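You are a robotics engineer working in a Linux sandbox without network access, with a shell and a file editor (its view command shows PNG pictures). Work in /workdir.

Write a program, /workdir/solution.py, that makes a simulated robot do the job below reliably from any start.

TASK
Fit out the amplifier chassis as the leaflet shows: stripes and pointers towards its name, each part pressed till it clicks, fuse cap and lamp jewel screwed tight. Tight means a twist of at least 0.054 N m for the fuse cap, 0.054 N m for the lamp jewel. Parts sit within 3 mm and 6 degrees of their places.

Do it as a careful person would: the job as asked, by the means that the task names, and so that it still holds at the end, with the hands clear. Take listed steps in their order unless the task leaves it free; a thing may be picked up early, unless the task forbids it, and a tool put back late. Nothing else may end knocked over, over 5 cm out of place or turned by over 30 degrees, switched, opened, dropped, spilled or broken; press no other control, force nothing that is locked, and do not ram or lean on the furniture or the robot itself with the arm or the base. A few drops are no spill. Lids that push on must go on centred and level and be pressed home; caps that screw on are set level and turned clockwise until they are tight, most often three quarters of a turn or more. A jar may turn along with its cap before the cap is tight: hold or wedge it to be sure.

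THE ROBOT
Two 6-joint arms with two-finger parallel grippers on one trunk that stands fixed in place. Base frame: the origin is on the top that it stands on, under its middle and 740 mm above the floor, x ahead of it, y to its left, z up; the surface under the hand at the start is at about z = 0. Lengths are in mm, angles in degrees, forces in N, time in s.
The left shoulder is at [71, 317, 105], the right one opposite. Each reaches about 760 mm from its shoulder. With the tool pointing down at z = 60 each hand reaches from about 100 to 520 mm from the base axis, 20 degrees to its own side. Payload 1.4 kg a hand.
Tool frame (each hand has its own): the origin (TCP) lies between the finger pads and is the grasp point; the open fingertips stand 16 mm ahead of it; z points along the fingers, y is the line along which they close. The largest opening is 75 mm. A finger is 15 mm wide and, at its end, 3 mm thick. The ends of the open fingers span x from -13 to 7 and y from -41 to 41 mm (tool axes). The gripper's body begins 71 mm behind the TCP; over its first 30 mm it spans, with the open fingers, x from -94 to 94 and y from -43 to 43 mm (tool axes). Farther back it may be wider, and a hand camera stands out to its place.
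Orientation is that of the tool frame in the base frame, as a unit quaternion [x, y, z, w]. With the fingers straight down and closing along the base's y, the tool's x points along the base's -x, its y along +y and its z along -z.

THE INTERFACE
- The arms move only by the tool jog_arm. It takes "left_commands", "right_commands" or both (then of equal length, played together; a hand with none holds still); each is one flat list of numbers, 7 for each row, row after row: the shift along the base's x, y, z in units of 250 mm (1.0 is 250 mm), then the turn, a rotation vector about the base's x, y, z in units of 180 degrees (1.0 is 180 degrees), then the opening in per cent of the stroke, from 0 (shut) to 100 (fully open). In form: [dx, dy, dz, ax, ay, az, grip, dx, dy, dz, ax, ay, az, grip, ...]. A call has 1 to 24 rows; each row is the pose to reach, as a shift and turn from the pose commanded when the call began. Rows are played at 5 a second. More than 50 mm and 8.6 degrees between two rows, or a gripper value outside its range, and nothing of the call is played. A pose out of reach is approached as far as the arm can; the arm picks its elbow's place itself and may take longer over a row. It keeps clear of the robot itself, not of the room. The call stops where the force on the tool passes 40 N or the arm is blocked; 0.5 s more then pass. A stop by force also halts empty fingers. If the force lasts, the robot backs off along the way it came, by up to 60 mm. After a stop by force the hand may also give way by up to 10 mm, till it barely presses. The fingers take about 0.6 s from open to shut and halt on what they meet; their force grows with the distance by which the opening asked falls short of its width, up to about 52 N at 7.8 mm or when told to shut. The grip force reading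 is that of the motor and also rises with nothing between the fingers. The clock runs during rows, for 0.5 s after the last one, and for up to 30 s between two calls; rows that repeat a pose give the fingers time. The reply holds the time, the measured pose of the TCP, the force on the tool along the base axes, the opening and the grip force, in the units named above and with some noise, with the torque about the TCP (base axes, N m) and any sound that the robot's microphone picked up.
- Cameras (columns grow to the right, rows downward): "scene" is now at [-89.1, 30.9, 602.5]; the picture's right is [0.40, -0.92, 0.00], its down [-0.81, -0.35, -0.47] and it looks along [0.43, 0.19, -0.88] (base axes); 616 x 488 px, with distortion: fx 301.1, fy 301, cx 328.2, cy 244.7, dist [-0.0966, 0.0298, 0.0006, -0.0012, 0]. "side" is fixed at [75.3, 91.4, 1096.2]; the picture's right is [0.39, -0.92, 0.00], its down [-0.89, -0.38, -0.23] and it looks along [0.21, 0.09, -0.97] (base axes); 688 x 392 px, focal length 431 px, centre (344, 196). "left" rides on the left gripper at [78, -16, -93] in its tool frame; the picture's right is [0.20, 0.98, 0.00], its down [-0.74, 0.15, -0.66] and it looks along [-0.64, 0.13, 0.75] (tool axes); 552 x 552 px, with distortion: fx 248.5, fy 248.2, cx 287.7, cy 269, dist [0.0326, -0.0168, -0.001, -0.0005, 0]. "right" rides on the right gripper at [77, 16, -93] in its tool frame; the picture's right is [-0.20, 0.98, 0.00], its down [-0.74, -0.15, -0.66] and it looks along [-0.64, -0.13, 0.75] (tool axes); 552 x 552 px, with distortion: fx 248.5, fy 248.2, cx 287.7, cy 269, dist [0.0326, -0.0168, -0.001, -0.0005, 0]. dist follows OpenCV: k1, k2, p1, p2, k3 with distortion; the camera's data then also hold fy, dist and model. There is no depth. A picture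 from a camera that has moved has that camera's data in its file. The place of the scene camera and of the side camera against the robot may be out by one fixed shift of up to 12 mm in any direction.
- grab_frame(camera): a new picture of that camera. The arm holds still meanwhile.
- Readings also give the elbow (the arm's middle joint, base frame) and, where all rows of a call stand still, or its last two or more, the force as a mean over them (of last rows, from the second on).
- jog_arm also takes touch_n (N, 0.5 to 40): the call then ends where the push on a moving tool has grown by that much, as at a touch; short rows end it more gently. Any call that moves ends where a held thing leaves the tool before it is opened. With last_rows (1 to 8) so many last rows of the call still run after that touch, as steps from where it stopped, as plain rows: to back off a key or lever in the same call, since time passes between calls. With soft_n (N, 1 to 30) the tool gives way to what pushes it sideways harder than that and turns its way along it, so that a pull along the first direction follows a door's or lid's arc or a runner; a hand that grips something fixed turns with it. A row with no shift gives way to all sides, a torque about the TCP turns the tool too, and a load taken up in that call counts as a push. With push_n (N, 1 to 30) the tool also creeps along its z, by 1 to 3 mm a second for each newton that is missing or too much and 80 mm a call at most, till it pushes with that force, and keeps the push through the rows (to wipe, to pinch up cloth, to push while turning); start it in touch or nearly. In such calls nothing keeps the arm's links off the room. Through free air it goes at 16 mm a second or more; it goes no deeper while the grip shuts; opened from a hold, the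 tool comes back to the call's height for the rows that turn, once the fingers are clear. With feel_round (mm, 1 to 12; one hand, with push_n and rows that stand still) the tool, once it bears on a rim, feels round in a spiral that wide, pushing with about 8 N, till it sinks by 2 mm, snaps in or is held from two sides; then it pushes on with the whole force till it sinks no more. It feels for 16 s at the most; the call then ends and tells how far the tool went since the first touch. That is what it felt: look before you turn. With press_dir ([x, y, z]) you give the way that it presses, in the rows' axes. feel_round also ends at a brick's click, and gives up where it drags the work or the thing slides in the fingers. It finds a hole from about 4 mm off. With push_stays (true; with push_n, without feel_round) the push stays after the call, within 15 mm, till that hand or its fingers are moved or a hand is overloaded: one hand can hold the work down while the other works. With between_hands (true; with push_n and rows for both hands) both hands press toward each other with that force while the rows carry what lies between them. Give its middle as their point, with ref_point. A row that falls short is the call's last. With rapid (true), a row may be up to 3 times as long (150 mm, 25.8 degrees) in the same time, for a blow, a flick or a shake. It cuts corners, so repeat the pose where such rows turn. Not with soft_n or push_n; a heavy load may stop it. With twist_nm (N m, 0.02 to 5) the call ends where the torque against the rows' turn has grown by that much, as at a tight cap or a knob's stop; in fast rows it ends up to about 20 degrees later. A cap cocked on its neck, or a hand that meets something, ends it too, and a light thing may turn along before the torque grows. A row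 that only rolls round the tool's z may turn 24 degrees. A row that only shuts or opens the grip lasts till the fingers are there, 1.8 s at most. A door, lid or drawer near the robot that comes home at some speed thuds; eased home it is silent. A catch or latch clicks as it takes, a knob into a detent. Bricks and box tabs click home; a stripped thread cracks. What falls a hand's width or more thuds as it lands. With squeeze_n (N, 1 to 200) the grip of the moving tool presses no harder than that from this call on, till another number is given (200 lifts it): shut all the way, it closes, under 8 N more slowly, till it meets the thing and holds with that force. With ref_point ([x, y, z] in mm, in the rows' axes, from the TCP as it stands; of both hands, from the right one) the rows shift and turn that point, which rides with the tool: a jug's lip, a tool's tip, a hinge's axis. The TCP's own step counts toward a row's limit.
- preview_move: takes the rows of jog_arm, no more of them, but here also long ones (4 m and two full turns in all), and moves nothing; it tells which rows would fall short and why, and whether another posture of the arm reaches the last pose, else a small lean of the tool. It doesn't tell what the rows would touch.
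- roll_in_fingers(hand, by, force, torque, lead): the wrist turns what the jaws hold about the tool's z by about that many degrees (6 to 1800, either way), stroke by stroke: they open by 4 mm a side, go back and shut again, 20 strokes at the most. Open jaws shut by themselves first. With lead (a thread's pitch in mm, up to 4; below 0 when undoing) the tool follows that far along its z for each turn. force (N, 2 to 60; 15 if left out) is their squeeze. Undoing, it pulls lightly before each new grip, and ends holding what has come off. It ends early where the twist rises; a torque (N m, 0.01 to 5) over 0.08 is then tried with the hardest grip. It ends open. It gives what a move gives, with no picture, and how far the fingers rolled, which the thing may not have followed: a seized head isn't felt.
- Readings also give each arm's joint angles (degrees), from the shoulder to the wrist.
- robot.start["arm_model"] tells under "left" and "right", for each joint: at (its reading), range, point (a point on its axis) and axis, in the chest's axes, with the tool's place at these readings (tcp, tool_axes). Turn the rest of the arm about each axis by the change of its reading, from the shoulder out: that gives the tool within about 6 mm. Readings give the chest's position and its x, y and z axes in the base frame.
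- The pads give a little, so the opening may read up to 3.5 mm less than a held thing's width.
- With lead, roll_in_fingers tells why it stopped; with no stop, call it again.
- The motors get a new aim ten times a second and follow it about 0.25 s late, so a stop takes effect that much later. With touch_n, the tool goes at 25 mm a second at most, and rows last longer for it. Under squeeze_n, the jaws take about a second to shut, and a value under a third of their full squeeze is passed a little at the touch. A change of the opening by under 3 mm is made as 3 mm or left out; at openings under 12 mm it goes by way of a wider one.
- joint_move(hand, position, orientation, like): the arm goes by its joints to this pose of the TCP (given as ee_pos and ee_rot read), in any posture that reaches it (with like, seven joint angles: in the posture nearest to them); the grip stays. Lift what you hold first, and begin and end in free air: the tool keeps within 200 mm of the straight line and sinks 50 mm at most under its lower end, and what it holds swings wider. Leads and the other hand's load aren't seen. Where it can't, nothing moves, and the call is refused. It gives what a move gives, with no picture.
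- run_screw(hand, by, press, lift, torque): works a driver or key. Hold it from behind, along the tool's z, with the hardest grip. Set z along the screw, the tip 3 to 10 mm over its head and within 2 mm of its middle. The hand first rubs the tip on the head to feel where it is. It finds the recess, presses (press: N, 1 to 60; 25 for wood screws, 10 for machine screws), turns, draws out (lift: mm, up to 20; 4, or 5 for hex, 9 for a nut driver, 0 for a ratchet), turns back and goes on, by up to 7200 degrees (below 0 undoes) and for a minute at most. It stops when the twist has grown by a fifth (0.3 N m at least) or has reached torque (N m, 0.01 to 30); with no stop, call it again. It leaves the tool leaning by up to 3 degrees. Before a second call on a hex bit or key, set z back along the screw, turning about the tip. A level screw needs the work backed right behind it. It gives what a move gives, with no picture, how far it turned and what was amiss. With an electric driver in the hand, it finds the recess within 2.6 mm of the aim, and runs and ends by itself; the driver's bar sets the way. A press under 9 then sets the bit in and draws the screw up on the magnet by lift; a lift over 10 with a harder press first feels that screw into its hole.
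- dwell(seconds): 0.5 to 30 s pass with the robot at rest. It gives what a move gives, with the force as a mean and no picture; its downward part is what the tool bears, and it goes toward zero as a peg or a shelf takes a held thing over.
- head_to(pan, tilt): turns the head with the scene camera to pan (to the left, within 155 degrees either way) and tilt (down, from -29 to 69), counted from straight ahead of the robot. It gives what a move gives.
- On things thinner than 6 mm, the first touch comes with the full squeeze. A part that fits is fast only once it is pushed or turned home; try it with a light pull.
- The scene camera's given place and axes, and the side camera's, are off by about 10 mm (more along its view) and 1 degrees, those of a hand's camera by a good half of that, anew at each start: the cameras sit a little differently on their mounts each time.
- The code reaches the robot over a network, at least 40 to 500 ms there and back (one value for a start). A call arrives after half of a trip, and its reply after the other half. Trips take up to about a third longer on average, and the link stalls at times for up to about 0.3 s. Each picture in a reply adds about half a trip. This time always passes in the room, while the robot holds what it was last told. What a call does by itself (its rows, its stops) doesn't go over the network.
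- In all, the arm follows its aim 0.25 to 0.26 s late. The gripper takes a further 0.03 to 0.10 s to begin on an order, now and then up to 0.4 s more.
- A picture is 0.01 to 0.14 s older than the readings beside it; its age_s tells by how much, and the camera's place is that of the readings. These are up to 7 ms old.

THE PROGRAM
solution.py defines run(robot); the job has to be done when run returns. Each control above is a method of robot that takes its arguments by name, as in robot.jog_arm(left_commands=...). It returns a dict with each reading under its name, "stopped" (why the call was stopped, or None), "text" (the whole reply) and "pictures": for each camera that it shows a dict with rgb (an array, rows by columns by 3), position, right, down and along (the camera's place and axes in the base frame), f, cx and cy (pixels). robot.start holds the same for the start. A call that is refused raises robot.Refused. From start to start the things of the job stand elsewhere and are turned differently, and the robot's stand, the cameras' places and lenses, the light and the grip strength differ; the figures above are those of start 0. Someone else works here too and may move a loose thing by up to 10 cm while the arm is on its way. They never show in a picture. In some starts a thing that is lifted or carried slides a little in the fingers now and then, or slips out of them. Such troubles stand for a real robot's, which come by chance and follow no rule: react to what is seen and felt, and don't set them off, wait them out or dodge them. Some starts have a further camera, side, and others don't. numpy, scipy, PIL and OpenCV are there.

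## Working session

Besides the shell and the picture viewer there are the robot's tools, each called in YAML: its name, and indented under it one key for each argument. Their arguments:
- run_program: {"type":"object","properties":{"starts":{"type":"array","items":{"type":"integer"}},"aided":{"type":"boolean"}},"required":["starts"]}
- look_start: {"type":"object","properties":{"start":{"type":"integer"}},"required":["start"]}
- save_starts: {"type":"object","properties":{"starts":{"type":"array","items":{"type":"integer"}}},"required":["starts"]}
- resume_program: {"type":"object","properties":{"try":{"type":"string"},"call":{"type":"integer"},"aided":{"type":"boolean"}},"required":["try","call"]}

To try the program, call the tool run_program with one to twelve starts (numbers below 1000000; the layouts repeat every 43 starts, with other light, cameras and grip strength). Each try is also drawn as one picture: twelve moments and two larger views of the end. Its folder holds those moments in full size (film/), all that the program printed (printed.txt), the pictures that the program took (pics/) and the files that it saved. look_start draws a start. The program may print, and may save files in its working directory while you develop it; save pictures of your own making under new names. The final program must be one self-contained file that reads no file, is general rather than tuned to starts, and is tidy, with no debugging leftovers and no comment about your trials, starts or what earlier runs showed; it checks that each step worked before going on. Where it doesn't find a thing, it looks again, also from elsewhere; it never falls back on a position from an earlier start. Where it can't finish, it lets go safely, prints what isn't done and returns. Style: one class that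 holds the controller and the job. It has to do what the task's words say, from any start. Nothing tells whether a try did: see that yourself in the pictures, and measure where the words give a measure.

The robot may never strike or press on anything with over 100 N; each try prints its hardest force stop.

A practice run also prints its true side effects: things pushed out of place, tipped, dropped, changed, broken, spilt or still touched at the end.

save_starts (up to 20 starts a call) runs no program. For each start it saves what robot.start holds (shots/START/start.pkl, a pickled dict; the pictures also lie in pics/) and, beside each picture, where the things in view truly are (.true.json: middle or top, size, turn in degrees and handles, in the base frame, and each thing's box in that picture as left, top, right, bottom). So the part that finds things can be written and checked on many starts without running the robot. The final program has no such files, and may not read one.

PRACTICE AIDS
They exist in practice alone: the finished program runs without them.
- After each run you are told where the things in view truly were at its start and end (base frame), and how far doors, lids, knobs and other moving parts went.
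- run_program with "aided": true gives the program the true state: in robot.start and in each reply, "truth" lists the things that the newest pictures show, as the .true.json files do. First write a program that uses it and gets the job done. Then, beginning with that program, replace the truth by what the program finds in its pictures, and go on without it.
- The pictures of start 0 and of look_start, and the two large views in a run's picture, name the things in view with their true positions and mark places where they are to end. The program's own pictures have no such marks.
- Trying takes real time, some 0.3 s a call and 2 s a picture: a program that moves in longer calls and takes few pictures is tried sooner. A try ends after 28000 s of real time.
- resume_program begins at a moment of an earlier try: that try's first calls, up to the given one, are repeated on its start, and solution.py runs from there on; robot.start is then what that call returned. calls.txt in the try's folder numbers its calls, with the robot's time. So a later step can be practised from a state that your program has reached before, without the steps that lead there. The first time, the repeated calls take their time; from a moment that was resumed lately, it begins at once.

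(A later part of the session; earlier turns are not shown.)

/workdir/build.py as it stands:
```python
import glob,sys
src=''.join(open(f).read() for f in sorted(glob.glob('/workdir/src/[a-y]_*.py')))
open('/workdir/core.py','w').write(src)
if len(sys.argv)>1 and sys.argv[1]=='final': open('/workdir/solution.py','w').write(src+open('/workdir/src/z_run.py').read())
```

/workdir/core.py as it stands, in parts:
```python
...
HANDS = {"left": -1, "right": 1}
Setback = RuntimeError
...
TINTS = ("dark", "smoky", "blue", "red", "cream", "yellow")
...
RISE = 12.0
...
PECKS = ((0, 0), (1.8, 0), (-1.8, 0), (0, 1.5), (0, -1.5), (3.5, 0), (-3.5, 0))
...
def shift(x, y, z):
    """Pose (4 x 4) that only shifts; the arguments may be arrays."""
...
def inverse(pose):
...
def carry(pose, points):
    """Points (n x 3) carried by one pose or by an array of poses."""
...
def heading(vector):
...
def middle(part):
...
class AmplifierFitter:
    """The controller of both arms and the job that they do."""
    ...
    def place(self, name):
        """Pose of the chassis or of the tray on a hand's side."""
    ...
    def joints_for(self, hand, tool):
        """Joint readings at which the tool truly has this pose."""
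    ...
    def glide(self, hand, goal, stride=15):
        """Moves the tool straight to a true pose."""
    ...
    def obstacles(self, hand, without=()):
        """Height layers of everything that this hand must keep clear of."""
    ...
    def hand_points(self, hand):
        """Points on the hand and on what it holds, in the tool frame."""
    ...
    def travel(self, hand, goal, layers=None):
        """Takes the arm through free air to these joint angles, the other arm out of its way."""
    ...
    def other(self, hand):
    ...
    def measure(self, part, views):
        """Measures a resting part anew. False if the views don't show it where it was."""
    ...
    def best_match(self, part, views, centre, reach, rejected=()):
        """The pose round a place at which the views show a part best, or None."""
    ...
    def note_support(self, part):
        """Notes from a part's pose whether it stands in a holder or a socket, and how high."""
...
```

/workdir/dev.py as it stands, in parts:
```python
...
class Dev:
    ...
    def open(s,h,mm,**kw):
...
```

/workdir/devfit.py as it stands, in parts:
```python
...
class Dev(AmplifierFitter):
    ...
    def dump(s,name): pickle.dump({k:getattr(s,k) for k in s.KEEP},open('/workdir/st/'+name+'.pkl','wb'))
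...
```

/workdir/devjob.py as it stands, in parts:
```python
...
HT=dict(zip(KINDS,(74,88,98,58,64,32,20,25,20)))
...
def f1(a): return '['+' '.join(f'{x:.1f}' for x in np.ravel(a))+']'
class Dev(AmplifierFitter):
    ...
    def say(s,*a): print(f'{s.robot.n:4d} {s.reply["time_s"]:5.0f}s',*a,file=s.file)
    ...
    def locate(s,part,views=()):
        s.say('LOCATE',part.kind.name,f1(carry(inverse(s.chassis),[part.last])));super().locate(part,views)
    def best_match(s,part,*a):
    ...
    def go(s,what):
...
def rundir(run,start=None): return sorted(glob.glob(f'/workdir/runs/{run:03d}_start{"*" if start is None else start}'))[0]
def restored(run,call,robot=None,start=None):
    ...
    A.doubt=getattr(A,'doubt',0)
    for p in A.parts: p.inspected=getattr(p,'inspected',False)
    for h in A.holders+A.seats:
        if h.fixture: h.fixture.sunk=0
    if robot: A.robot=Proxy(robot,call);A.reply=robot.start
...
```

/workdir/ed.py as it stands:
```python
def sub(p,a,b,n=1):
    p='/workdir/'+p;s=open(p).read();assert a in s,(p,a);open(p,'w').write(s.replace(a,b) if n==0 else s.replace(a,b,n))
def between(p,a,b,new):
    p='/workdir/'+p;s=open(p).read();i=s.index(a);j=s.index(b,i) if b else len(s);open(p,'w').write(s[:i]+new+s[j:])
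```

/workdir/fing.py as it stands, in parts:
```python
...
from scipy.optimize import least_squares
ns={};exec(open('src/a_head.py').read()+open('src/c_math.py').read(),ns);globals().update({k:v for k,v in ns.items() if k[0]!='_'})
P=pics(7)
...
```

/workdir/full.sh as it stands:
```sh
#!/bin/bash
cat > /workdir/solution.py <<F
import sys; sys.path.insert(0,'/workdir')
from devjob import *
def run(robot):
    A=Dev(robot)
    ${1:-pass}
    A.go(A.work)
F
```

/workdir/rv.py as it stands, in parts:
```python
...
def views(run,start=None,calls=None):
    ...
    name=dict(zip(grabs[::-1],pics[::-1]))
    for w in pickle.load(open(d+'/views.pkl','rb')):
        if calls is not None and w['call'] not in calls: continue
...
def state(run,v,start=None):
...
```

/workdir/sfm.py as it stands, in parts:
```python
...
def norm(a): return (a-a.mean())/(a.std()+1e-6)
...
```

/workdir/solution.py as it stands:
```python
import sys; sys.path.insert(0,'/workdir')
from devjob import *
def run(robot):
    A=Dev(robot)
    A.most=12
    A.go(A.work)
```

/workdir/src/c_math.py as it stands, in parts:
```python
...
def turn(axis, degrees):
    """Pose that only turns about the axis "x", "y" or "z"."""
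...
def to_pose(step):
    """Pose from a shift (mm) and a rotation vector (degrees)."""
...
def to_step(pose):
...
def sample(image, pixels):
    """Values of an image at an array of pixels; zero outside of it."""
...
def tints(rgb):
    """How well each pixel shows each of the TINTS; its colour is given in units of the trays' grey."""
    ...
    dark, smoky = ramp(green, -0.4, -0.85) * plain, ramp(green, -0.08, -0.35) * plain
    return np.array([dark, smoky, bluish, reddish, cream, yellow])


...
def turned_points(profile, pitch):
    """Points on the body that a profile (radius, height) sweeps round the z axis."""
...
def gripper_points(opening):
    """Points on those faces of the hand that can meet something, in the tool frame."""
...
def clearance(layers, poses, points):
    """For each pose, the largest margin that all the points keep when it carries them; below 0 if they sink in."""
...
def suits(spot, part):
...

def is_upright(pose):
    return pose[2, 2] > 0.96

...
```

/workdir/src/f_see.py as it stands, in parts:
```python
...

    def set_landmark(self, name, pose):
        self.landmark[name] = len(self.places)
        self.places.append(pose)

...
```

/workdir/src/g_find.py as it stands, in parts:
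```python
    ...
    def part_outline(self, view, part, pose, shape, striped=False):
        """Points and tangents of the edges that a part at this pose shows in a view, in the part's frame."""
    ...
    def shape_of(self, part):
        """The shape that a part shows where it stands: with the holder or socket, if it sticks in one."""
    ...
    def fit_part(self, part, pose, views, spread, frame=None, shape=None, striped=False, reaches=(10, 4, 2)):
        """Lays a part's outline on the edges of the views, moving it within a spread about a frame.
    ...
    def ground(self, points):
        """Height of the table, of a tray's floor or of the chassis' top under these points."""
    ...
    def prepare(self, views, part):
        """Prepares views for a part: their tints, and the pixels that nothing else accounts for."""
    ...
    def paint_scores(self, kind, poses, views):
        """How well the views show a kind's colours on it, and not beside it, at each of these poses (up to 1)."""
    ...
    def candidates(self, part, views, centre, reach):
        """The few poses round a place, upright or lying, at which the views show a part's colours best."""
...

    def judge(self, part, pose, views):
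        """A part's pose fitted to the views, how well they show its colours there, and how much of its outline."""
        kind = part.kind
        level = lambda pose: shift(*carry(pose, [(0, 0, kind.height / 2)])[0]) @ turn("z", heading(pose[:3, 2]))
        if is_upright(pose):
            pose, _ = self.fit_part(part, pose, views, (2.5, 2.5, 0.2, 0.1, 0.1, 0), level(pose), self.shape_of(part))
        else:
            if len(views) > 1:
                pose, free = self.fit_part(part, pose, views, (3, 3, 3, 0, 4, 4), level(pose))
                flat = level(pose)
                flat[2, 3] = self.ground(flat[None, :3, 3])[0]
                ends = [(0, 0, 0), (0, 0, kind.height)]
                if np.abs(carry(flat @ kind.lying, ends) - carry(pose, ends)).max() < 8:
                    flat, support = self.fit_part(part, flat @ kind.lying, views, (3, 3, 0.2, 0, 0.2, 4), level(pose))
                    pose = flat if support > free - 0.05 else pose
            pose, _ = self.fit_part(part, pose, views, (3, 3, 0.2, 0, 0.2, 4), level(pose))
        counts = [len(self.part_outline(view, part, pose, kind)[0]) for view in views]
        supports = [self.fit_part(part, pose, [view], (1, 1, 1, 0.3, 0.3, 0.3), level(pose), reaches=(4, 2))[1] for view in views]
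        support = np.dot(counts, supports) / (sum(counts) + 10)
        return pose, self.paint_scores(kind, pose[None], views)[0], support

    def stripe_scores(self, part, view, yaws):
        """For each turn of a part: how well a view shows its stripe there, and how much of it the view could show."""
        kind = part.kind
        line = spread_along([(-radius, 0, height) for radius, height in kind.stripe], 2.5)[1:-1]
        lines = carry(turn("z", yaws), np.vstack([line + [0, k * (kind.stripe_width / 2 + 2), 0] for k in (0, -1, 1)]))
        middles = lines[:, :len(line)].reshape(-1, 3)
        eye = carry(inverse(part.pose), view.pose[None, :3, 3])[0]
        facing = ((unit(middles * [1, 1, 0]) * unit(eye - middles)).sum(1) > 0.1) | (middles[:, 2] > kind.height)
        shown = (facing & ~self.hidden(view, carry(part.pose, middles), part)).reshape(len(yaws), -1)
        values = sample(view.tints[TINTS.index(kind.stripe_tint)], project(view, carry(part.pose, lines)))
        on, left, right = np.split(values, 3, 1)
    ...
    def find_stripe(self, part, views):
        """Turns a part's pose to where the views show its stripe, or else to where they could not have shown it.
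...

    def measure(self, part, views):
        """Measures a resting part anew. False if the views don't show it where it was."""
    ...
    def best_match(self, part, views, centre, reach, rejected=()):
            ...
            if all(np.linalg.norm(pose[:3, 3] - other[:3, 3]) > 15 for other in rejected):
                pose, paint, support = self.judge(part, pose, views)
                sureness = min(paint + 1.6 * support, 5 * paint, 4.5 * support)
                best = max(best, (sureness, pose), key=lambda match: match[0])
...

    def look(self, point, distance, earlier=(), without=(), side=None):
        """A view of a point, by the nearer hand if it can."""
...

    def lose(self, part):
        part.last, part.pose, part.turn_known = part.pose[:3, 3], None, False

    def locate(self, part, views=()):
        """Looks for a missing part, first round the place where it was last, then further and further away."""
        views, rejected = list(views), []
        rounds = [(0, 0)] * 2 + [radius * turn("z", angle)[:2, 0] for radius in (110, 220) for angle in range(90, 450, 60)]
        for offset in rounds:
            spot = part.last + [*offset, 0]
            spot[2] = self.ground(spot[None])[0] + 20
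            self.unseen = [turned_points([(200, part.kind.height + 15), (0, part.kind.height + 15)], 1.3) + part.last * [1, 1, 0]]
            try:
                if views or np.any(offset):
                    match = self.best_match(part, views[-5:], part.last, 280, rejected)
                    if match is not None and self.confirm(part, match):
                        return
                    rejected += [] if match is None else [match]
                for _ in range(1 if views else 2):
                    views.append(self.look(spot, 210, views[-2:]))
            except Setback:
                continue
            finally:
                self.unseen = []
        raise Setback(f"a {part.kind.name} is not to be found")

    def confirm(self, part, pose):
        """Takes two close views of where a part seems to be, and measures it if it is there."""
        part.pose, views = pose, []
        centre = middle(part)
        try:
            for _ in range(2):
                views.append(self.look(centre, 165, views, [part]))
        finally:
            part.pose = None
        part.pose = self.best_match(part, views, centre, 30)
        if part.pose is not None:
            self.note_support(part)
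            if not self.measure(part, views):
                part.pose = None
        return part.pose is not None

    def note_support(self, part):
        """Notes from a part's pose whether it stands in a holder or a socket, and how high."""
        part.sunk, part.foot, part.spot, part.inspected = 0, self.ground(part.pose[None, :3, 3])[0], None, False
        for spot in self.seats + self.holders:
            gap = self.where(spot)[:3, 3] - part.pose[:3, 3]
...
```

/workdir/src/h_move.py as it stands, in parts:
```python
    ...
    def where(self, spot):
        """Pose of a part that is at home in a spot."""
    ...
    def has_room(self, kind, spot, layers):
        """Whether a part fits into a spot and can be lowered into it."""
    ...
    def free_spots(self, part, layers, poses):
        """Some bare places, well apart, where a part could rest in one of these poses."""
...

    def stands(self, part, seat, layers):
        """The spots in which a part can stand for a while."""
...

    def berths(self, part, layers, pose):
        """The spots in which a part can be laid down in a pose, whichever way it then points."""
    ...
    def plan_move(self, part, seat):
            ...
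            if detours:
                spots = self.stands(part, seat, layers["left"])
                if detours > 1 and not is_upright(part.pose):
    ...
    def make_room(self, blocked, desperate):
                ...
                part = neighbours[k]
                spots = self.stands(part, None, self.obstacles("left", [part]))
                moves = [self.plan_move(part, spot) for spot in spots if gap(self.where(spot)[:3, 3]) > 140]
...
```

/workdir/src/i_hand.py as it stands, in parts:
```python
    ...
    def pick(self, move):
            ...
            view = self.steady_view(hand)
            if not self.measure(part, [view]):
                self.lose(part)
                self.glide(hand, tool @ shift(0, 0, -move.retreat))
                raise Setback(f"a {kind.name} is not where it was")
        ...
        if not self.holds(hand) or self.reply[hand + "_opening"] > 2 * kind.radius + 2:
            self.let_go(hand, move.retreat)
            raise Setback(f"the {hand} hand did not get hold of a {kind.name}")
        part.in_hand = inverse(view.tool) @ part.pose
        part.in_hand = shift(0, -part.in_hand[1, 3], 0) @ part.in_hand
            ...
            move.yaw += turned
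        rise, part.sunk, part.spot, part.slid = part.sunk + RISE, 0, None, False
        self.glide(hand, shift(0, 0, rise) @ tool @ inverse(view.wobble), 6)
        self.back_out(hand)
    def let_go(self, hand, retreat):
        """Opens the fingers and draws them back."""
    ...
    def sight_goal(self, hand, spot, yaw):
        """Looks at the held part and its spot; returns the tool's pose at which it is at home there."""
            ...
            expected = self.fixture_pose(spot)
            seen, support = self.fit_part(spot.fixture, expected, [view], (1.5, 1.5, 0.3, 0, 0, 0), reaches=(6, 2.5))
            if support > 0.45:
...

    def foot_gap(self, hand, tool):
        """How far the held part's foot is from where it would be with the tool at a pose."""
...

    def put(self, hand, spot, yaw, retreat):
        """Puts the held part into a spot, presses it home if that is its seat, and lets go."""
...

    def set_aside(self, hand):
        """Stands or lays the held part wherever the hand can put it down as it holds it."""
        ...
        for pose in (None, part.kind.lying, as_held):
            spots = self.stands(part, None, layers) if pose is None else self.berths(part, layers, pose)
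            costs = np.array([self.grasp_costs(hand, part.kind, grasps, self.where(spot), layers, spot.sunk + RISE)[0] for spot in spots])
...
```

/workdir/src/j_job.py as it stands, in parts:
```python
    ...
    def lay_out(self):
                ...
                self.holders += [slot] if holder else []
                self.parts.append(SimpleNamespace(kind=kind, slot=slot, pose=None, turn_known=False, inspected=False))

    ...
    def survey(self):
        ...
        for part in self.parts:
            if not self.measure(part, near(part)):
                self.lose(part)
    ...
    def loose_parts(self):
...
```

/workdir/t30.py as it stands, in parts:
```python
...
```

```bash
cd /workdir; cat > mkpairs.py <<'E'
"""pairs of close views of lying parts"""
from rv import *
out=[]
for run,st in [(30,s) for s in (8,9,10,11,14,15,16,20,32,42)]:
    W=pickle.load(open(rundir(run,st)+'/views.pkl','rb'));n=0
    for a,b in zip(W,W[1:]):
        if b['call']-a['call']>6 or min(a['opening'],b['opening'])<70: continue
        c=a['places'][0][:3,3];Wd=a['places'][0]@shift(-(290 if c[0]<315 else 340),-round(c[1]/50)*50,-50)
        for t in b['truth']:
            if t['name'] in KINDS and t['tilt']>60 and any(u['name']==t['name'] and np.abs(np.subtract(u['centre'],t['centre'])).max()<2 for u in a['truth']):
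                p=carry(Wd,[t['centre']])[0];ok=True
                for v in (a,b):
                    l=carry(inverse(v['pose']),[p])[0]
                    ok&=l[2]<230 and abs(l[0]/l[2])<0.4 and -0.7<l[1]/l[2]<-0.05
                if ok: out.append((run,st,a['call'],b['call'],t['name'],p,t['tilt']));n+=1
    print(st,n)
pickle.dump(out,open('pairs.pkl','wb'))
E
python3 mkpairs.py
cat > tpairs.py <<'E'
from rv import *
import sys,time
def one(a):
    run,st,c1,c2,name,c,tilt=a
    V=views(run,st,(c1,c2));A=state(run,V[-1],st);rng=np.random.default_rng(c1)
    ps=[p for p in A.parts if p.kind.name==name]
    p=next((p for p in ps if p.pose is None),None) or min(ps,key=lambda p:np.linalg.norm(middle(p)-c));p.pose=None
    t=time.process_time();r=AmplifierFitter.best_match(A,p,V,c+rng.normal(size=3)*5,30)
    if r is None: return (st,c2,name[:3],tilt,None)
    p.pose=r;A.note_support(p);A.say=lambda *a:0;A.measure(p,V);r=p.pose
    e=carry(r,[(0,0,HT[name]/2)])[0]-c
    return (st,c2,name[:3],tilt,e,np.degrees(np.arccos(r[2,2]))-tilt,heading(r[:3,2]),A.last_sure,time.process_time()-t)
if __name__=='__main__':
    from multiprocessing import Pool
    with Pool(2) as P: R=P.map(one,pickle.load(open('pairs.pkl','rb')))
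    G=[r for r in R if r[4] is not None]
    for r in R:
        if r[4] is None: print(*r)
        elif len(sys.argv)>1 or np.linalg.norm(r[4])>4 or abs(r[5])>4: print(*r[:4],f1(r[4]),'dt %.1f head %.0f'%r[5:7],r[7])
    E=np.array([np.linalg.norm(r[4]) for r in G]);print(len(R),len(G),'err',np.percentile(E,[50,75,90]).round(1),'tilt',np.percentile([abs(r[5]) for r in G],[50,75,90]).round(1),'cpu',np.mean([r[-1] for r in G]).round(1))
E
time python3 tpairs.py 2>&1 | grep -v '^ *[0-9]* *0s'
```

```text
8 3
9 1
10 2
11 11
14 1
15 18
16 3
20 10
32 3
42 3
8 37 pow 92 [-3.2 0.5 2.7] dt 0.9 head 1 0.75 0.40
10 344 rec 92 [-1.0 -0.2 -0.8] dt -5.7 head -10 0.63 0.33
11 43 fil 90 None
11 152 fil 91 None
14 54 fil 90 [-5.6 1.7 0.5] dt -0.1 head -5 0.79 0.40
15 148 rec 86 None
15 216 rec 86 None
15 422 rec 86 None
15 427 rec 86 None
15 466 rec 86 None
15 501 rec 86 None
15 558 rec 86 None
15 628 rec 86 None
15 641 rec 86 None
15 705 rec 86 None
15 710 rec 86 None
15 741 rec 86 None
16 51 pow 92 [-8.9 4.5 2.8] dt -13.6 head 177 0.75 0.22
20 381 rec 71 None
20 385 rec 71 None
20 463 rec 86 None
32 563 rec 95 [-7.4 5.2 -1.5] dt -8.7 head -172 0.70 0.33
55 38 err [2.8 3.2 3.8] tilt [1.3 2.8 3.7] cpu 4.1
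real	1m48.886s
user	3m34.696s
sys	0m0.908s
```

```bash
cd /workdir; python3 - <<'E'
import pickle
for p in pickle.load(open('/workdir/pairs.pkl','rb')):
    if p[1] in (11,15,20) : print(p[1:5],p[5].round(),p[6],end='; ')
E
python3 t30.py 30 15 418 422 462 466 737 741
```

```text
(11, 40, 43, 'filter capacitor') [330. 676.  21.] 90; (11, 43, 47, 'filter capacitor') [330. 676.  21.] 90; (11, 47, 51, 'filter capacitor') [330. 676.  21.] 90; (11, 56, 60, 'rectifier valve') [439. 571.  24.] 86; (11, 143, 148, 'filter capacitor') [381. 244.  65.] 91; (11, 148, 152, 'filter capacitor') [381. 244.  65.] 91; (11, 152, 157, 'filter capacitor') [381. 244.  65.] 91; (11, 157, 161, 'filter capacitor') [381. 244.  65.] 91; (11, 246, 250, 'rectifier valve') [440. 571.  24.] 86; (11, 297, 301, 'filter capacitor') [381. 245.  65.] 91; (11, 301, 306, 'filter capacitor') [381. 244.  65.] 91; (15, 45, 49, 'rectifier valve') [337. 562.  19.] 86; (15, 144, 148, 'rectifier valve') [337. 561.  19.] 86; (15, 212, 216, 'rectifier valve') [337. 561.  19.] 86; (15, 417, 422, 'rectifier valve') [362.  52.  67.] 86; (15, 422, 427, 'rectifier valve') [362.  52.  67.] 86; (15, 462, 466, 'rectifier valve') [362.  52.  67.] 86; (15, 466, 471, 'rectifier valve') [362.  52.  67.] 86; (15, 491, 497, 'rectifier valve') [362.  52.  67.] 86; (15, 497, 501, 'rectifier valve') [362.  52.  67.] 86; (15, 554, 558, 'rectifier valve') [362.  52.  67.] 86; (15, 624, 628, 'rectifier valve') [362.  52.  67.] 86; (15, 628, 633, 'rectifier valve') [362.  52.  67.] 86; (15, 633, 637, 'rectifier valve') [362.  52.  67.] 86; (15, 637, 641, 'rectifier valve') [362.  52.  67.] 86; (15, 701, 705, 'rectifier valve') [362.  52.  67.] 86; (15, 705, 710, 'rectifier valve') [362.  52.  67.] 86; (15, 730, 736, 'rectifier valve')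 [362.  52.  67.] 86; (15, 736, 741, 'rectifier valve') [362.  52.  67.] 86; (20, 53, 58, 'power valve') [417. 358.  21.] 92; (20, 62, 67, 'rectifier valve') [424. 433.  25.] 96; (20, 75, 80, 'rectifier valve') [424. 433.  25.] 96; (20, 80, 84, 'rectifier valve') [424. 433.  25.] 96; (20, 212, 217, 'power valve') [282.  48.  65.] 94; (20, 376, 381, 'rectifier valve') [362.  68.  81.] 71; (20, 381, 385, 'rectifier valve') [362.  68.  81.] 71; (20, 385, 389, 'rectifier valve') [362.  68.  81.] 71; (20, 459, 463, 'rectifier valve') [306. 202.  24.] 86; (20, 552, 556, 'rectifier valve') [306. 202.  24.] 86; 
```

View /workdir/v/a.png

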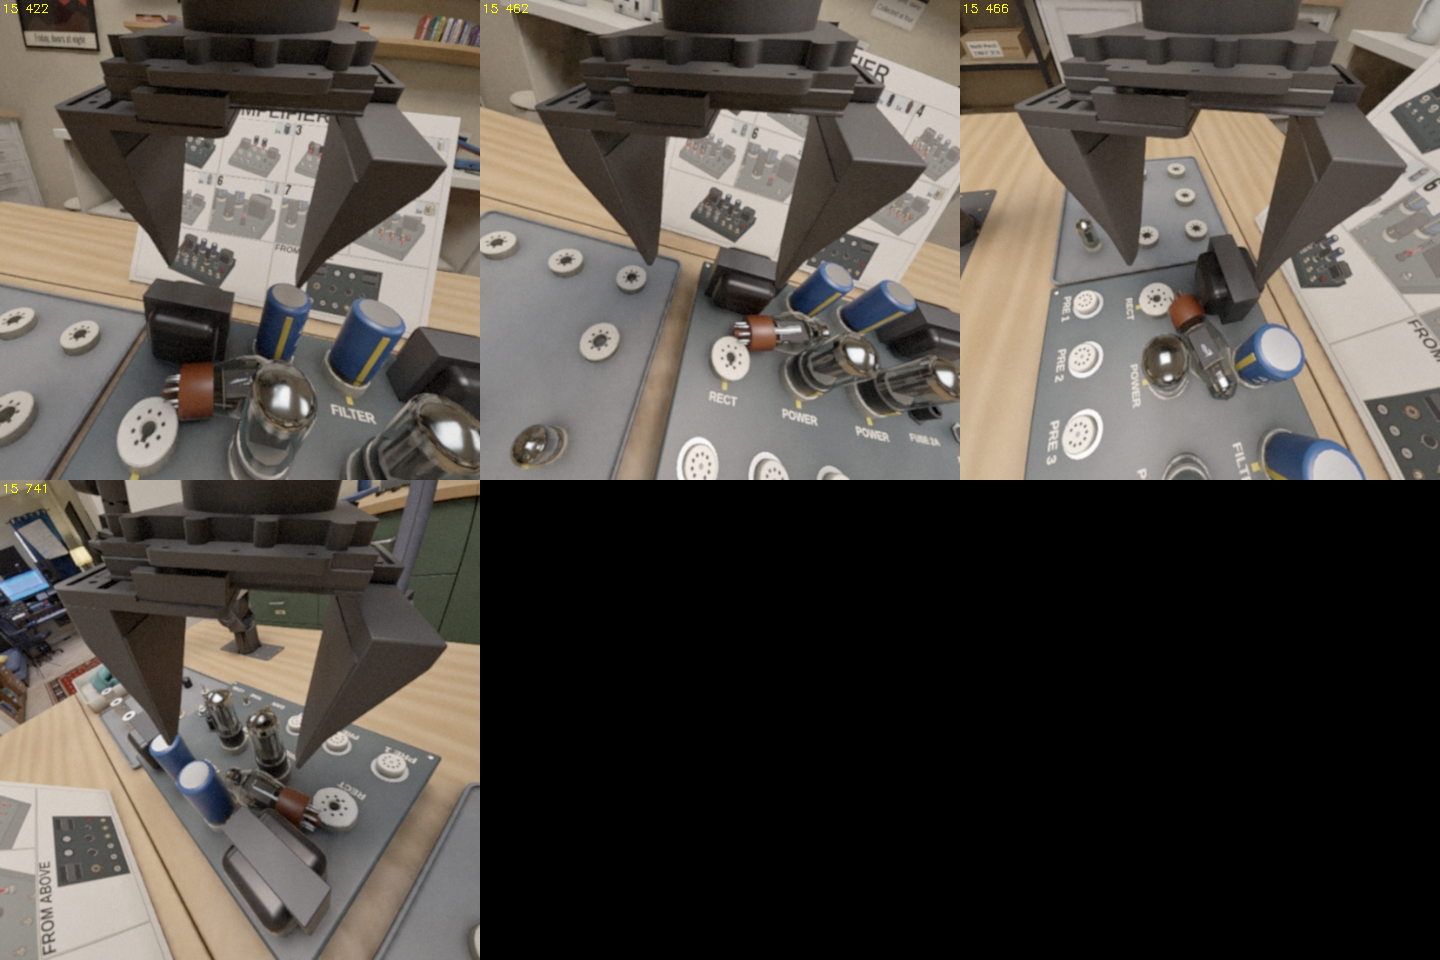

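```bash
cd /workdir; cp -r src src_v2; cat > /tmp/e1.py <<'E'
import sys; sys.path.insert(0,'/workdir')
from ed import *
between('src/g_find.py','    def judge(','    def stripe_scores(','''    def judge(self, part, pose, views):
        """A part's pose fitted to the views, how well they show its colours there, and how much of its outline."""
        if is_upright(pose):
            pose, _ = self.fit_part(part, pose, views, (2.5, 2.5, 0.2, 0.1, 0.1, 0), level(part.kind, pose), self.shape_of(part))
        else:
            pose, _ = self.fit_part(part, pose, views, (2, 2, 2, 0, 2, 3), level(part.kind, pose))
        return pose, *self.evidence(part, pose, views)

    def judge_lying(self, part, pose, views):
        """Like judge, for a rough pose of a part that lies flat or leans on something."""
        kind, found = part.kind, []
        flat = level(kind, pose)
        flat[2, 3] = self.ground(flat[None, :3, 3])[0]
        for start, leaning in ((flat @ kind.lying, 0.04), (pose, 1))[:len(views)]:
            for size, reaches in ((1, (20, 10)), (0.5, (8, 4, 2))):
                spread = size * np.array((7, 7, 5 * leaning, 0, 8 * leaning, 11))
                start, _ = self.fit_part(part, start, views, spread, level(kind, start), reaches=reaches)
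            paint, support = self.evidence(part, start, views)
            found.append((support + 0.3 * paint - 0.03 * leaning, start, paint, support))
        return max(found, key=lambda fit: fit[0])[1:]

    def evidence(self, part, pose, views):
        """How well the views show a part's colours at a pose, and how much of its outline."""
        counts = [len(self.part_outline(view, part, pose, part.kind)[0]) for view in views]
        supports = [self.fit_part(part, pose, [view], (1.5, 1.5, 1.5, 0.3, 0.3, 0.3), level(part.kind, pose), reaches=(5, 2))[1]
                    for view in views]
        return self.paint_scores(part.kind, pose[None], views)[0], np.dot(counts, supports) / (sum(counts) + 10)

''')
sub('src/g_find.py','''                pose, paint, support = self.judge(part, pose, views)
                sureness''','''                pose, paint, support = (self.judge if is_upright(pose) else self.judge_lying)(part, pose, views)
                sureness''')
sub('src/c_math.py','def is_upright(','''def level(kind, pose):
    """A level frame in the middle of a part with this pose; its x points the way that the part leans."""
    return shift(*carry(pose, [(0, 0, kind.height / 2)])[0]) @ turn("z", heading(pose[:3, 2]))


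def is_upright(''')
sub('tpairs.py','p.pose=r;A.note_support(p);A.say=lambda *a:0;A.measure(p,V);r=p.pose','A.last_sure="%.2f %.2f"%A.evidence(p,r,V)')
E
python3 /tmp/e1.py; python3 build.py; time python3 tpairs.py 2>&1 | grep -v '^ *[0-9]* *0s'
```

```text
10 344 rec 92 [-1.0 -0.2 -1.0] dt -5.7 head -10 0.63 0.34
11 152 fil 91 None
14 54 fil 90 [-5.6 1.7 0.5] dt -0.2 head -5 0.79 0.41
15 422 rec 86 None
15 427 rec 86 None
15 466 rec 86 None
15 501 rec 86 None
15 558 rec 86 None
15 628 rec 86 None
15 641 rec 86 None
15 705 rec 86 None
15 710 rec 86 None
20 381 rec 71 None
20 385 rec 71 None
32 563 rec 95 [-7.4 5.2 -1.5] dt -8.6 head -172 0.70 0.33
55 43 err [2.6 3.  3.5] tilt [0.9 2.1 3.7] cpu 4.7
real	2m11.774s
user	4m20.423s
sys	0m0.736s
```

```bash
cd /workdir; cat > /tmp/e2.py <<'E'
import sys; sys.path.insert(0,'/workdir')
from ed import *
# stands
between('src/h_move.py','    def stands(','    def berths(','''    def stands(self, part, layers):
        """The spots in which a part can stand for a while."""
        if part.kind.holder is None:
            spots = self.free_spots(part, layers, [np.eye(4)])
        else:
            spots = [holder for holder in self.holders if suits(holder, part)]
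        return [spot for spot in spots if self.has_room(part.kind, spot, layers)]

''')
sub('src/h_move.py','self.stands(part, seat, layers["left"])','self.stands(part, layers["left"])')
sub('src/h_move.py','self.stands(part, None, self','self.stands(part, self')
sub('src/i_hand.py','self.stands(part, None, layers)','self.stands(part, layers)')
# finding
between('src/g_find.py','    def measure(self','    def look(self','''    def resting(self, part):
        """The pose that a part has by what it stands on or in; a lying part's is taken as it is."""
        if not is_upright(part.pose):
            return part.pose
        return shift(*(self.where(part.spot) if part.spot else part.pose)[:2, 3], part.foot) @ turn("z", heading(part.pose[:3, 0]))

    def measure(self, part, views, least=0.3):
        """Measures a resting part anew. False if the views don't show it where it was."""
        self.prepare(views, part)
        start = self.resting(part)
        pose, paint, support = self.judge(part, start, views)
        if support + 0.3 * np.clip(paint, 0, 0.5) < least:
            return False
        part.pose = start @ to_pose(to_step(inverse(start) @ pose) * (0.5 if part.spot else 1))
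        if part.kind.stripe and is_upright(pose):
            self.find_stripe(part, views)
        return True

    def best_match(self, part, views, expected, reach, rejected=()):
        """The pose round an expected one at which the views show a part best, or None."""
        self.prepare(views, part)
        rivals = [middle(other) for other in self.loose_parts() + self.alike(part) if other is not part and other.pose is not None]
        centre, best = level(part.kind, expected)[:3, 3], (-np.inf, None)
        for part.pose in (expected, *self.candidates(part, views, centre, reach)):
            self.note_support(part)
            if all(np.linalg.norm(middle(part) - point) > part.kind.radius + 3 for point in (*rivals, *rejected)):
                part.pose, paint, support = (self.judge if is_upright(part.pose) else self.judge_lying)(part, self.resting(part), views)
                sureness = min(paint + 1.6 * support, 5 * paint, 4.5 * support)
                rank = sureness - np.linalg.norm(middle(part) - centre) / 500
                if sureness > 0.85 and rank > best[0]:
                    best = (rank, part.pose)
        part.pose = None
        return best[1]

    def alike(self, part):
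        return [other for other in self.parts if other.kind is part.kind]

''')
between('src/g_find.py','    def lose(self','    def note_support(','''    def lose(self, part):
        part.last, part.pose, part.turn_known = part.pose, None, False

    def locate(self, part, views=()):
        """Looks for a missing part, first round the place where it was last, then further and further away."""
        views, rejected, last = list(views), [], level(part.kind, part.last)[:3, 3]
        rounds = [(0, 0)] * 2 + [radius * turn("z", angle)[:2, 0] for radius in (110, 220) for angle in range(90, 450, 60)]
        for offset in rounds:
            spot = last + [*offset, 0]
            spot[2] = self.ground(spot[None])[0] + 20
            self.unseen = [turned_points([(200, part.kind.height + 15), (0, part.kind.height + 15)], 1.3) + last * [1, 1, 0]]
            try:
                match = self.best_match(part, views, part.last, 280, rejected) if views else None
                if match is not None:
                    if self.confirm(part, match):
                        part.trusted = np.linalg.norm(middle(part) - last) < 8
                        return
                    rejected.append(level(part.kind, match)[:3, 3])
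                for _ in range(1 if views else 2):
                    views = [*views[-4:], self.look(spot, 210, views[-2:])]
            except Setback:
                continue
            finally:
                self.unseen = []
        raise Setback(f"a {part.kind.name} is not to be found")

    def confirm(self, part, pose):
        """Takes two close views of where a part seems to be, and measures it if it is there."""
        part.pose, views = pose, []
        try:
            for _ in range(2):
                views.append(self.look(middle(part), 165, views, [part]))
        finally:
            part.pose = None
        part.pose = self.best_match(part, views, pose, 30)
        if part.pose is not None:
            self.note_support(part)
            if is_upright(part.pose) and not self.measure(part, views):
                part.pose = None
        return part.pose is not None

''')
sub('src/g_find.py','''        part.sunk, part.foot, part.spot, part.inspected = 0, self.ground(part.pose[None, :3, 3])[0], None, False
''','''        part.sunk, part.foot, part.spot = 0, self.ground(part.pose[None, :3, 3])[0], None
        part.inspected = part.trusted = False
''')
sub('src/g_find.py','sample(view.tints[TINTS.index(kind.stripe_tint)], ','sample(np.float32(view.tints[TINTS.index(kind.stripe_tint)]), ')
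sub('src/c_math.py','np.array([dark, smoky, bluish, reddish, cream, yellow])','np.array([dark, smoky, bluish, reddish, cream, yellow], np.float16)')
sub('src/j_job.py',', turn_known=False, inspected=False))',', turn_known=False))')
sub('src/j_job.py','self.measure(part, near(part)):','self.measure(part, near(part), 0.36):')
# handling
sub('src/i_hand.py','''            if not self.measure(part, [view]):
                self.lose(part)
                self.glide''','''            if not self.measure(part, [view]) and not part.trusted:
                self.lose(part)
                self.glide''')
sub('src/i_hand.py','''            self.let_go(hand, move.retreat)
''','''            self.let_go(hand, move.retreat)
            self.lose(part)
''')
sub('src/i_hand.py','''        rise, part.sunk, part.spot, part.slid = part.sunk + RISE, 0, None, False
''','''        rise, part.sunk, part.spot, part.slid, part.lay = part.sunk + RISE, 0, None, False, not is_upright(part.pose)
''')
sub('src/i_hand.py','(1.5, 1.5, 0.3, 0, 0, 0), reaches=(6, 2.5))','(1.5, 1.5, 1.5, 0, 0, 0), reaches=(7, 2.5))')
between('src/i_hand.py','    def put(self','    def set_aside(','''    def feel_height(self, hand, spot, tool):
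        """Touches a holder's top with the held part's foot; returns the tool's height at which the part is at home in it."""
        steps = np.outer([1, -1], tool[:3, 1]) * min(spot.fixture.kind.radius, 11.5)
        places = shift(*steps[:, :2].T, 0) @ tool
        beside = places[clearance(self.obstacles(hand), shift(0, 0, spot.sunk + 2) @ places, self.hand_points(hand)).argmax()]
        self.glide(hand, shift(0, 0, spot.sunk + RISE) @ beside, 6)
        error = self.lower(hand, beside, spot.sunk + RISE, spot.sunk - 10) - (spot.sunk - 1)
        self.glide(hand, shift(0, 0, spot.sunk + error + 6) @ beside, 6)
        return tool[2, 3] + error

    def put(self, hand, spot, yaw, retreat):
        """Puts the held part into a spot, presses it home if that is its seat, and lets go."""
        part = self.held[hand]
        kind, rest = part.kind, part.kind.rest if spot.final else 0
        above = lambda height: shift(0, 0, spot.sunk + height) @ tool
        tool = self.where(spot) @ turn("z", yaw) @ inverse(part.in_hand)
        self.travel(hand, self.joints_for(hand, above(RISE)))
        tool, felt = self.sight_goal(hand, spot, yaw), None
        for offset in np.array(PECKS, float):
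            if part.slid and clearance(self.obstacles(hand), tool, gripper_points(self.reply[hand + "_opening"])) < -1.5:
                raise Setback(f"a {kind.name} sits too badly in the fingers")
            if felt is None and spot.sunk and not spot.final and (part.lay or part.slid):
                felt = tool[2, 3] = self.feel_height(hand, spot, tool)
            self.glide(hand, above(4), 6)
            tool = self.sight_goal(hand, spot, yaw)
            if felt is not None:
                tool[2, 3], offset = felt, 2 * offset
            tool = shift(*turn("z", heading(tool[:3, 1]) - 90)[:3, :2] @ offset) @ tool
            self.glide(hand, above(3), 6)
            self.clicks = 0
            height = self.lower(hand, tool, spot.sunk + 3, rest - (5 if spot.sunk or part.lay else 2))
            if not spot.sunk or height < rest + min(4 if spot.final else 6, (spot.sunk - rest) / 2):
                if not spot.final or not kind.push or self.press(hand, tool):
                    break
            self.glide(hand, above(6), 6)
        else:
            part.turn_known = False
            raise Setback(f"a {kind.name} does not go into its place")
        part.pose = self.where(spot) @ turn("z", yaw)
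        if spot.final and not kind.screwed:
            spot.done = True
        else:
            self.glide(hand, shift(0, 0, height - 1) @ tool)
        if spot.landmark in HANDS:
            self.set_landmark(spot.landmark, self.place(spot.landmark))
        self.note_support(part)
        self.let_go(hand, retreat)

''')
sub('src/f_see.py','''    def set_landmark(self, name, pose):
''','''    def set_landmark(self, name, pose):
        """Sets where the chassis or a tray is thought to be; earlier views no longer bear on it, as it may have moved."""
''')
sub('devjob.py',"f1(carry(inverse(s.chassis),[part.last]))","f1(carry(inverse(s.chassis),[part.last[:3,3]]))")
sub('devjob.py',"    def foot_gap(s","""    def feel_height(s,hand,spot,tool):
        r=super().feel_height(hand,spot,tool);s.say('  felt %.1f'%(r-tool[2,3]));return r
    def foot_gap(s""")
sub('devjob.py',"    for p in A.parts: p.inspected=getattr(p,'inspected',False)","""    for p in A.parts:
        p.inspected=getattr(p,'inspected',False);p.trusted=getattr(p,'trusted',False);p.lay=getattr(p,'lay',False)
        if np.shape(getattr(p,'last',0))==(3,): p.last=shift(*p.last)""")
sub('tpairs.py','c+rng.normal(size=3)*5,30)','shift(*c+rng.normal(size=3)*5-[0,0,p.kind.height/2]),30)')
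E
python3 /tmp/e2.py; python3 build.py; time python3 tplan.py 5
```

```text
(1, 0) (340, 250) 5s rec:l c41 t90 h24->ly(-81,480) | rec:l c18 t50 h87->up(0,230)
(1, 1) (340, 250) 3s rec:l c29 t60 h89->up(77,230)
(2, 0) (340, 250) 5s rec:l c41 t90 h24->ly(-81,480) | rec:l c18 t50 h87->up(0,230)
(2, 1) (340, 250) 2s rec:l c35 t60 h91->up(77,230)
(4, 0) (340, 200) 5s rec:l c38 t80 h25->ly(-81,480) | rec:l c18 t50 h87->up(0,230)
(4, 1) (340, 200) 3s rec:l c29 t60 h89->up(77,230)
(5, 0) (340, 200) 8s fil:l c52 t90 h26->ly(-82,480) | fil:l c20 t60 h68->up(0,390) | rec:l c36 t90 h82->ly(-61,480) | rec:l c18 t50 h87->up(0,230)
(5, 1) (340, 200) 5s fil:l c40 t90 h68->ly(-72,480) | fil:l c20 t60 h68->up(0,390) | rec:l c25 t70 h88->up(77,390)
(6, 0) (340, 0) 5s rec:l c36 t90 h24->ly(-10,261) | rec:l c20 t50 h66->up(77,390)
(6, 1) (340, 0) 5s rec:l c33 t80 h28->ly(-27,485) | rec:l c18 t50 h62->up(77,390)
(7, 0) (290, 100) 11s rec:l c3 t20 h62->up(0,230) | fil:l c45 t90 h26->ly(-82,480) | fil:l c19 t50 h72->up(77,390)
(7, 1) (290, 100) 5s fil:l c40 t90 h68->ly(53,461) | fil:l c20 t60 h68->up(0,390)
(8, 0) (340, 200) 13s rec:l c3 t20 h62->up(0,230) | fil:l c47 t90 h26->ly(-82,480) | fil:l c20 t60 h68->up(0,390) | pow:l c43 t100 h69->ly(10,457) | pow:l c22 t60 h62->up(0,390)
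(8, 1) (340, 200) 9s fil:l c40 t90 h68->ly(-82,480) | fil:l c20 t60 h68->up(0,230) | pow:l c42 t60 h31->ly(36,480) | pow:l c21 t50 h78->up(77,230)
(9, 0) (290, 150) 4s rec:l c3 t20 h62->up(0,230) | fil:l c38 t70 h69->up(0,390)
(9, 1) (290, 150) 3s fil:l c38 t60 h73->up(0,390)
(10, 0) (340, 300) 7s pow:l c40 t90 h58->ly(-44,350) | pow:l c22 t50 h66->up(77,230) | rec:l c38 t90 h24->ly(-81,480) | rec:l c19 t50 h87->up(0,230)
(11, 0) (340, 250) 5s fil:l c41 t90 h64->ly(-72,480) | fil:l c20 t60 h68->up(0,230) | rec:l c25 t80 h84->up(0,230)
(11, 1) (340, 250) 3s fil:l c38 t60 h73->up(77,390) | rec:l c25 t80 h84->up(0,230)
(13, 0) (340, 100) 6s rec:l c35 t120 h79->ly(-67,455) | rec:l c18 t50 h62->up(77,310) | rec:l c14 t20 h62->up(0,390)
(13, 1) (340, 100) 2s rec:l c25 t70 h88->up(77,390)
(14, 0) (340, 150) 7s rec:l c3 t20 h62->up(0,230) | fil:l c40 t90 h50->ly(13,461) | fil:l c20 t60 h68->up(0,390)
(14, 1) (340, 150) 7s rec:l c3 t20 h62->up(0,230) | fil:l c40 t90 h28->ly(-42,480) | fil:l c20 t50 h72->up(77,390)
(15, 0) (340, 0) 6s rec:l c31 t100 h81->ly(-67,485) | rec:l c18 t50 h62->up(77,390)
(16, 0) (290, 200) 3s pow:l c20 t50 h78->up(77,230) | rec:l c34 t80 h85->up(0,390)
(18, 0) (340, 200) 5s rec:l c38 t120 h79->ly(-77,485) | rec:l c21 t60 h86->up(0,230)
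(18, 1) (340, 200) 2s rec:l c19 t50 h90->up(77,230)
(20, 0) (340, 0) 5s pow:l c39 t70 h77->up(0,390) | rec:l c36 t110 h59->ly(-57,455) | rec:l c18 t50 h62->up(77,390)
(20, 1) (340, 0) 5s pow:l c39 t70 h77->up(0,390) | rec:l c32 t60 h30->ly(-27,485) | rec:l c18 t50 h62->up(77,390)
(21, 0) (290, 200) 5s fil:l c46 t100 h24->ly(-82,480) | fil:l c20 t60 h68->up(0,230)
(21, 1) (290, 200) 6s fil:l c40 t90 h68->ly(-82,480) | fil:l c20 t60 h68->up(0,230)
(22, 0) (340, 250) 5s rec:l c37 t110 h80->ly(-71,480) | rec:l c18 t50 h87->up(0,230)
(22, 1) (340, 250) 2s rec:l c35 t60 h91->up(77,230)
(23, 0) (340, 200) 8s rec:l c3 t20 h62->up(0,230) | fil:l c41 t90 h64->ly(-62,480) | fil:l c20 t60 h68->up(0,390)
(23, 1) (340, 200) 3s fil:l c42 t50 h75->up(0,390)
(26, 0) (340, 150) 9s pow:l c37 t100 h69->ly(10,457) | pow:l c20 t60 h74->up(77,230) | rec:l c41 t80 h26->ly(-81,480) | rec:l c17 t50 h62->up(0,390)
(26, 1) (340, 150) 5s pow:l c41 t60 h31->ly(36,480) | pow:l c20 t50 h78->up(77,230) | rec:l c34 t60 h91->up(77,310)
(27, 0) (340, 200) 5s pow:l c42 t100 h69->ly(-53,390) | pow:l c22 t70 h73->up(0,230)
(27, 1) (340, 200) 2s pow:l c36 t60 h67->up(77,390)
(28, 0) (340, 150) 6s pow:l c44 t60 h33->ly(100,467) | pow:l c20 t60 h74->up(77,230) | rec:l c32 t50 h93->up(77,230)
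(29, 0) (290, 150) 3s rec:l c36 t70 h87->up(77,390) | rec:l c14 t20 h62->up(0,390)
(29, 1) (290, 150) 3s rec:l c24 t70 h88->up(77,390)
(31, 0) (340, 0) 5s rec:l c34 t90 h62->ly(23,455) | rec:l c18 t50 h62->up(77,390)
(31, 1) (340, 0) 5s rec:l c39 t90 h86->ly(33,455) | rec:l c18 t50 h62->up(77,390)
(32, 0) (340, 0) 5s fil:l c20 t50 h72->up(77,390) | rec:l c37 t90 h26->ly(-10,271) | rec:l c21 t60 h65->up(77,230)
(33, 0) (340, 200) 7s rec:l c3 t20 h62->up(0,230) | fil:l c40 t90 h64->ly(-62,480) | fil:l c20 t60 h68->up(0,390)
(33, 1) (340, 200) 6s fil:l c44 t60 h73->ly(-62,480) | fil:l c20 t60 h68->up(0,230)
(34, 0) (340, 250) 9s fil:l c45 t90 h40->ly(-32,480) | fil:l c21 t60 h68->up(0,230) | rec:l c38 t60 h30->ly(-41,480) | rec:l c19 t50 h87->up(0,230)
(35, 0) (290, 150) 7s rec:l c3 t20 h62->up(0,230) | fil:l c40 t90 h38->ly(-32,480) | fil:l c19 t50 h72->up(77,390)
(35, 1) (290, 150) 7s rec:l c3 t20 h62->up(0,230) | fil:l c36 t60 h59->up(77,390)
(36, 0) (340, 250) 8s rec:l c3 t30 h62->up(0,230) | fil:l c42 t90 h64->ly(-72,480) | fil:l c20 t60 h68->up(0,390)
(36, 1) (340, 250) 7s fil:l c44 t60 h73->ly(-62,480) | fil:l c20 t60 h68->up(0,230)
(37, 0) (290, 200) 3s rec:l c32 t80 h85->up(0,390)
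(37, 1) (290, 200) 3s rec:l c35 t60 h91->up(77,230)
(39, 0) (340, 200) 5s rec:l c36 t100 h81->ly(-53,335) | rec:l c21 t60 h65->up(0,390) | rec:l c14 t20 h62->up(0,230)
(39, 1) (340, 200) 2s rec:l c25 t70 h88->up(77,390)
(40, 0) (340, 200) 5s rec:l c37 t90 h24->ly(-81,480) | rec:l c18 t50 h87->up(0,230)
(40, 1) (340, 200) 2s rec:l c29 t60 h89->up(77,230)
(41, 0) (340, 150) 2s rec:l c41 t80 h85->up(0,390)
(41, 1) (340, 150) 2s rec:l c23 t60 h89->up(77,390)
(42, 0) (340, 100) 7s fil:l c39 t120 h61->ly(-47,461) | fil:l c20 t60 h68->up(0,390) | pow:l c47 t100 h69->ly(-40,457) | pow:l c20 t60 h74->up(0,390) | rec:l c32 t80 h85->up(0,390)
real	2m39.528s
user	5m2.617s
sys	0m8.572s
```

```bash
cd /workdir; ./full.sh "A.most=10"
```

```text
(no output)
```

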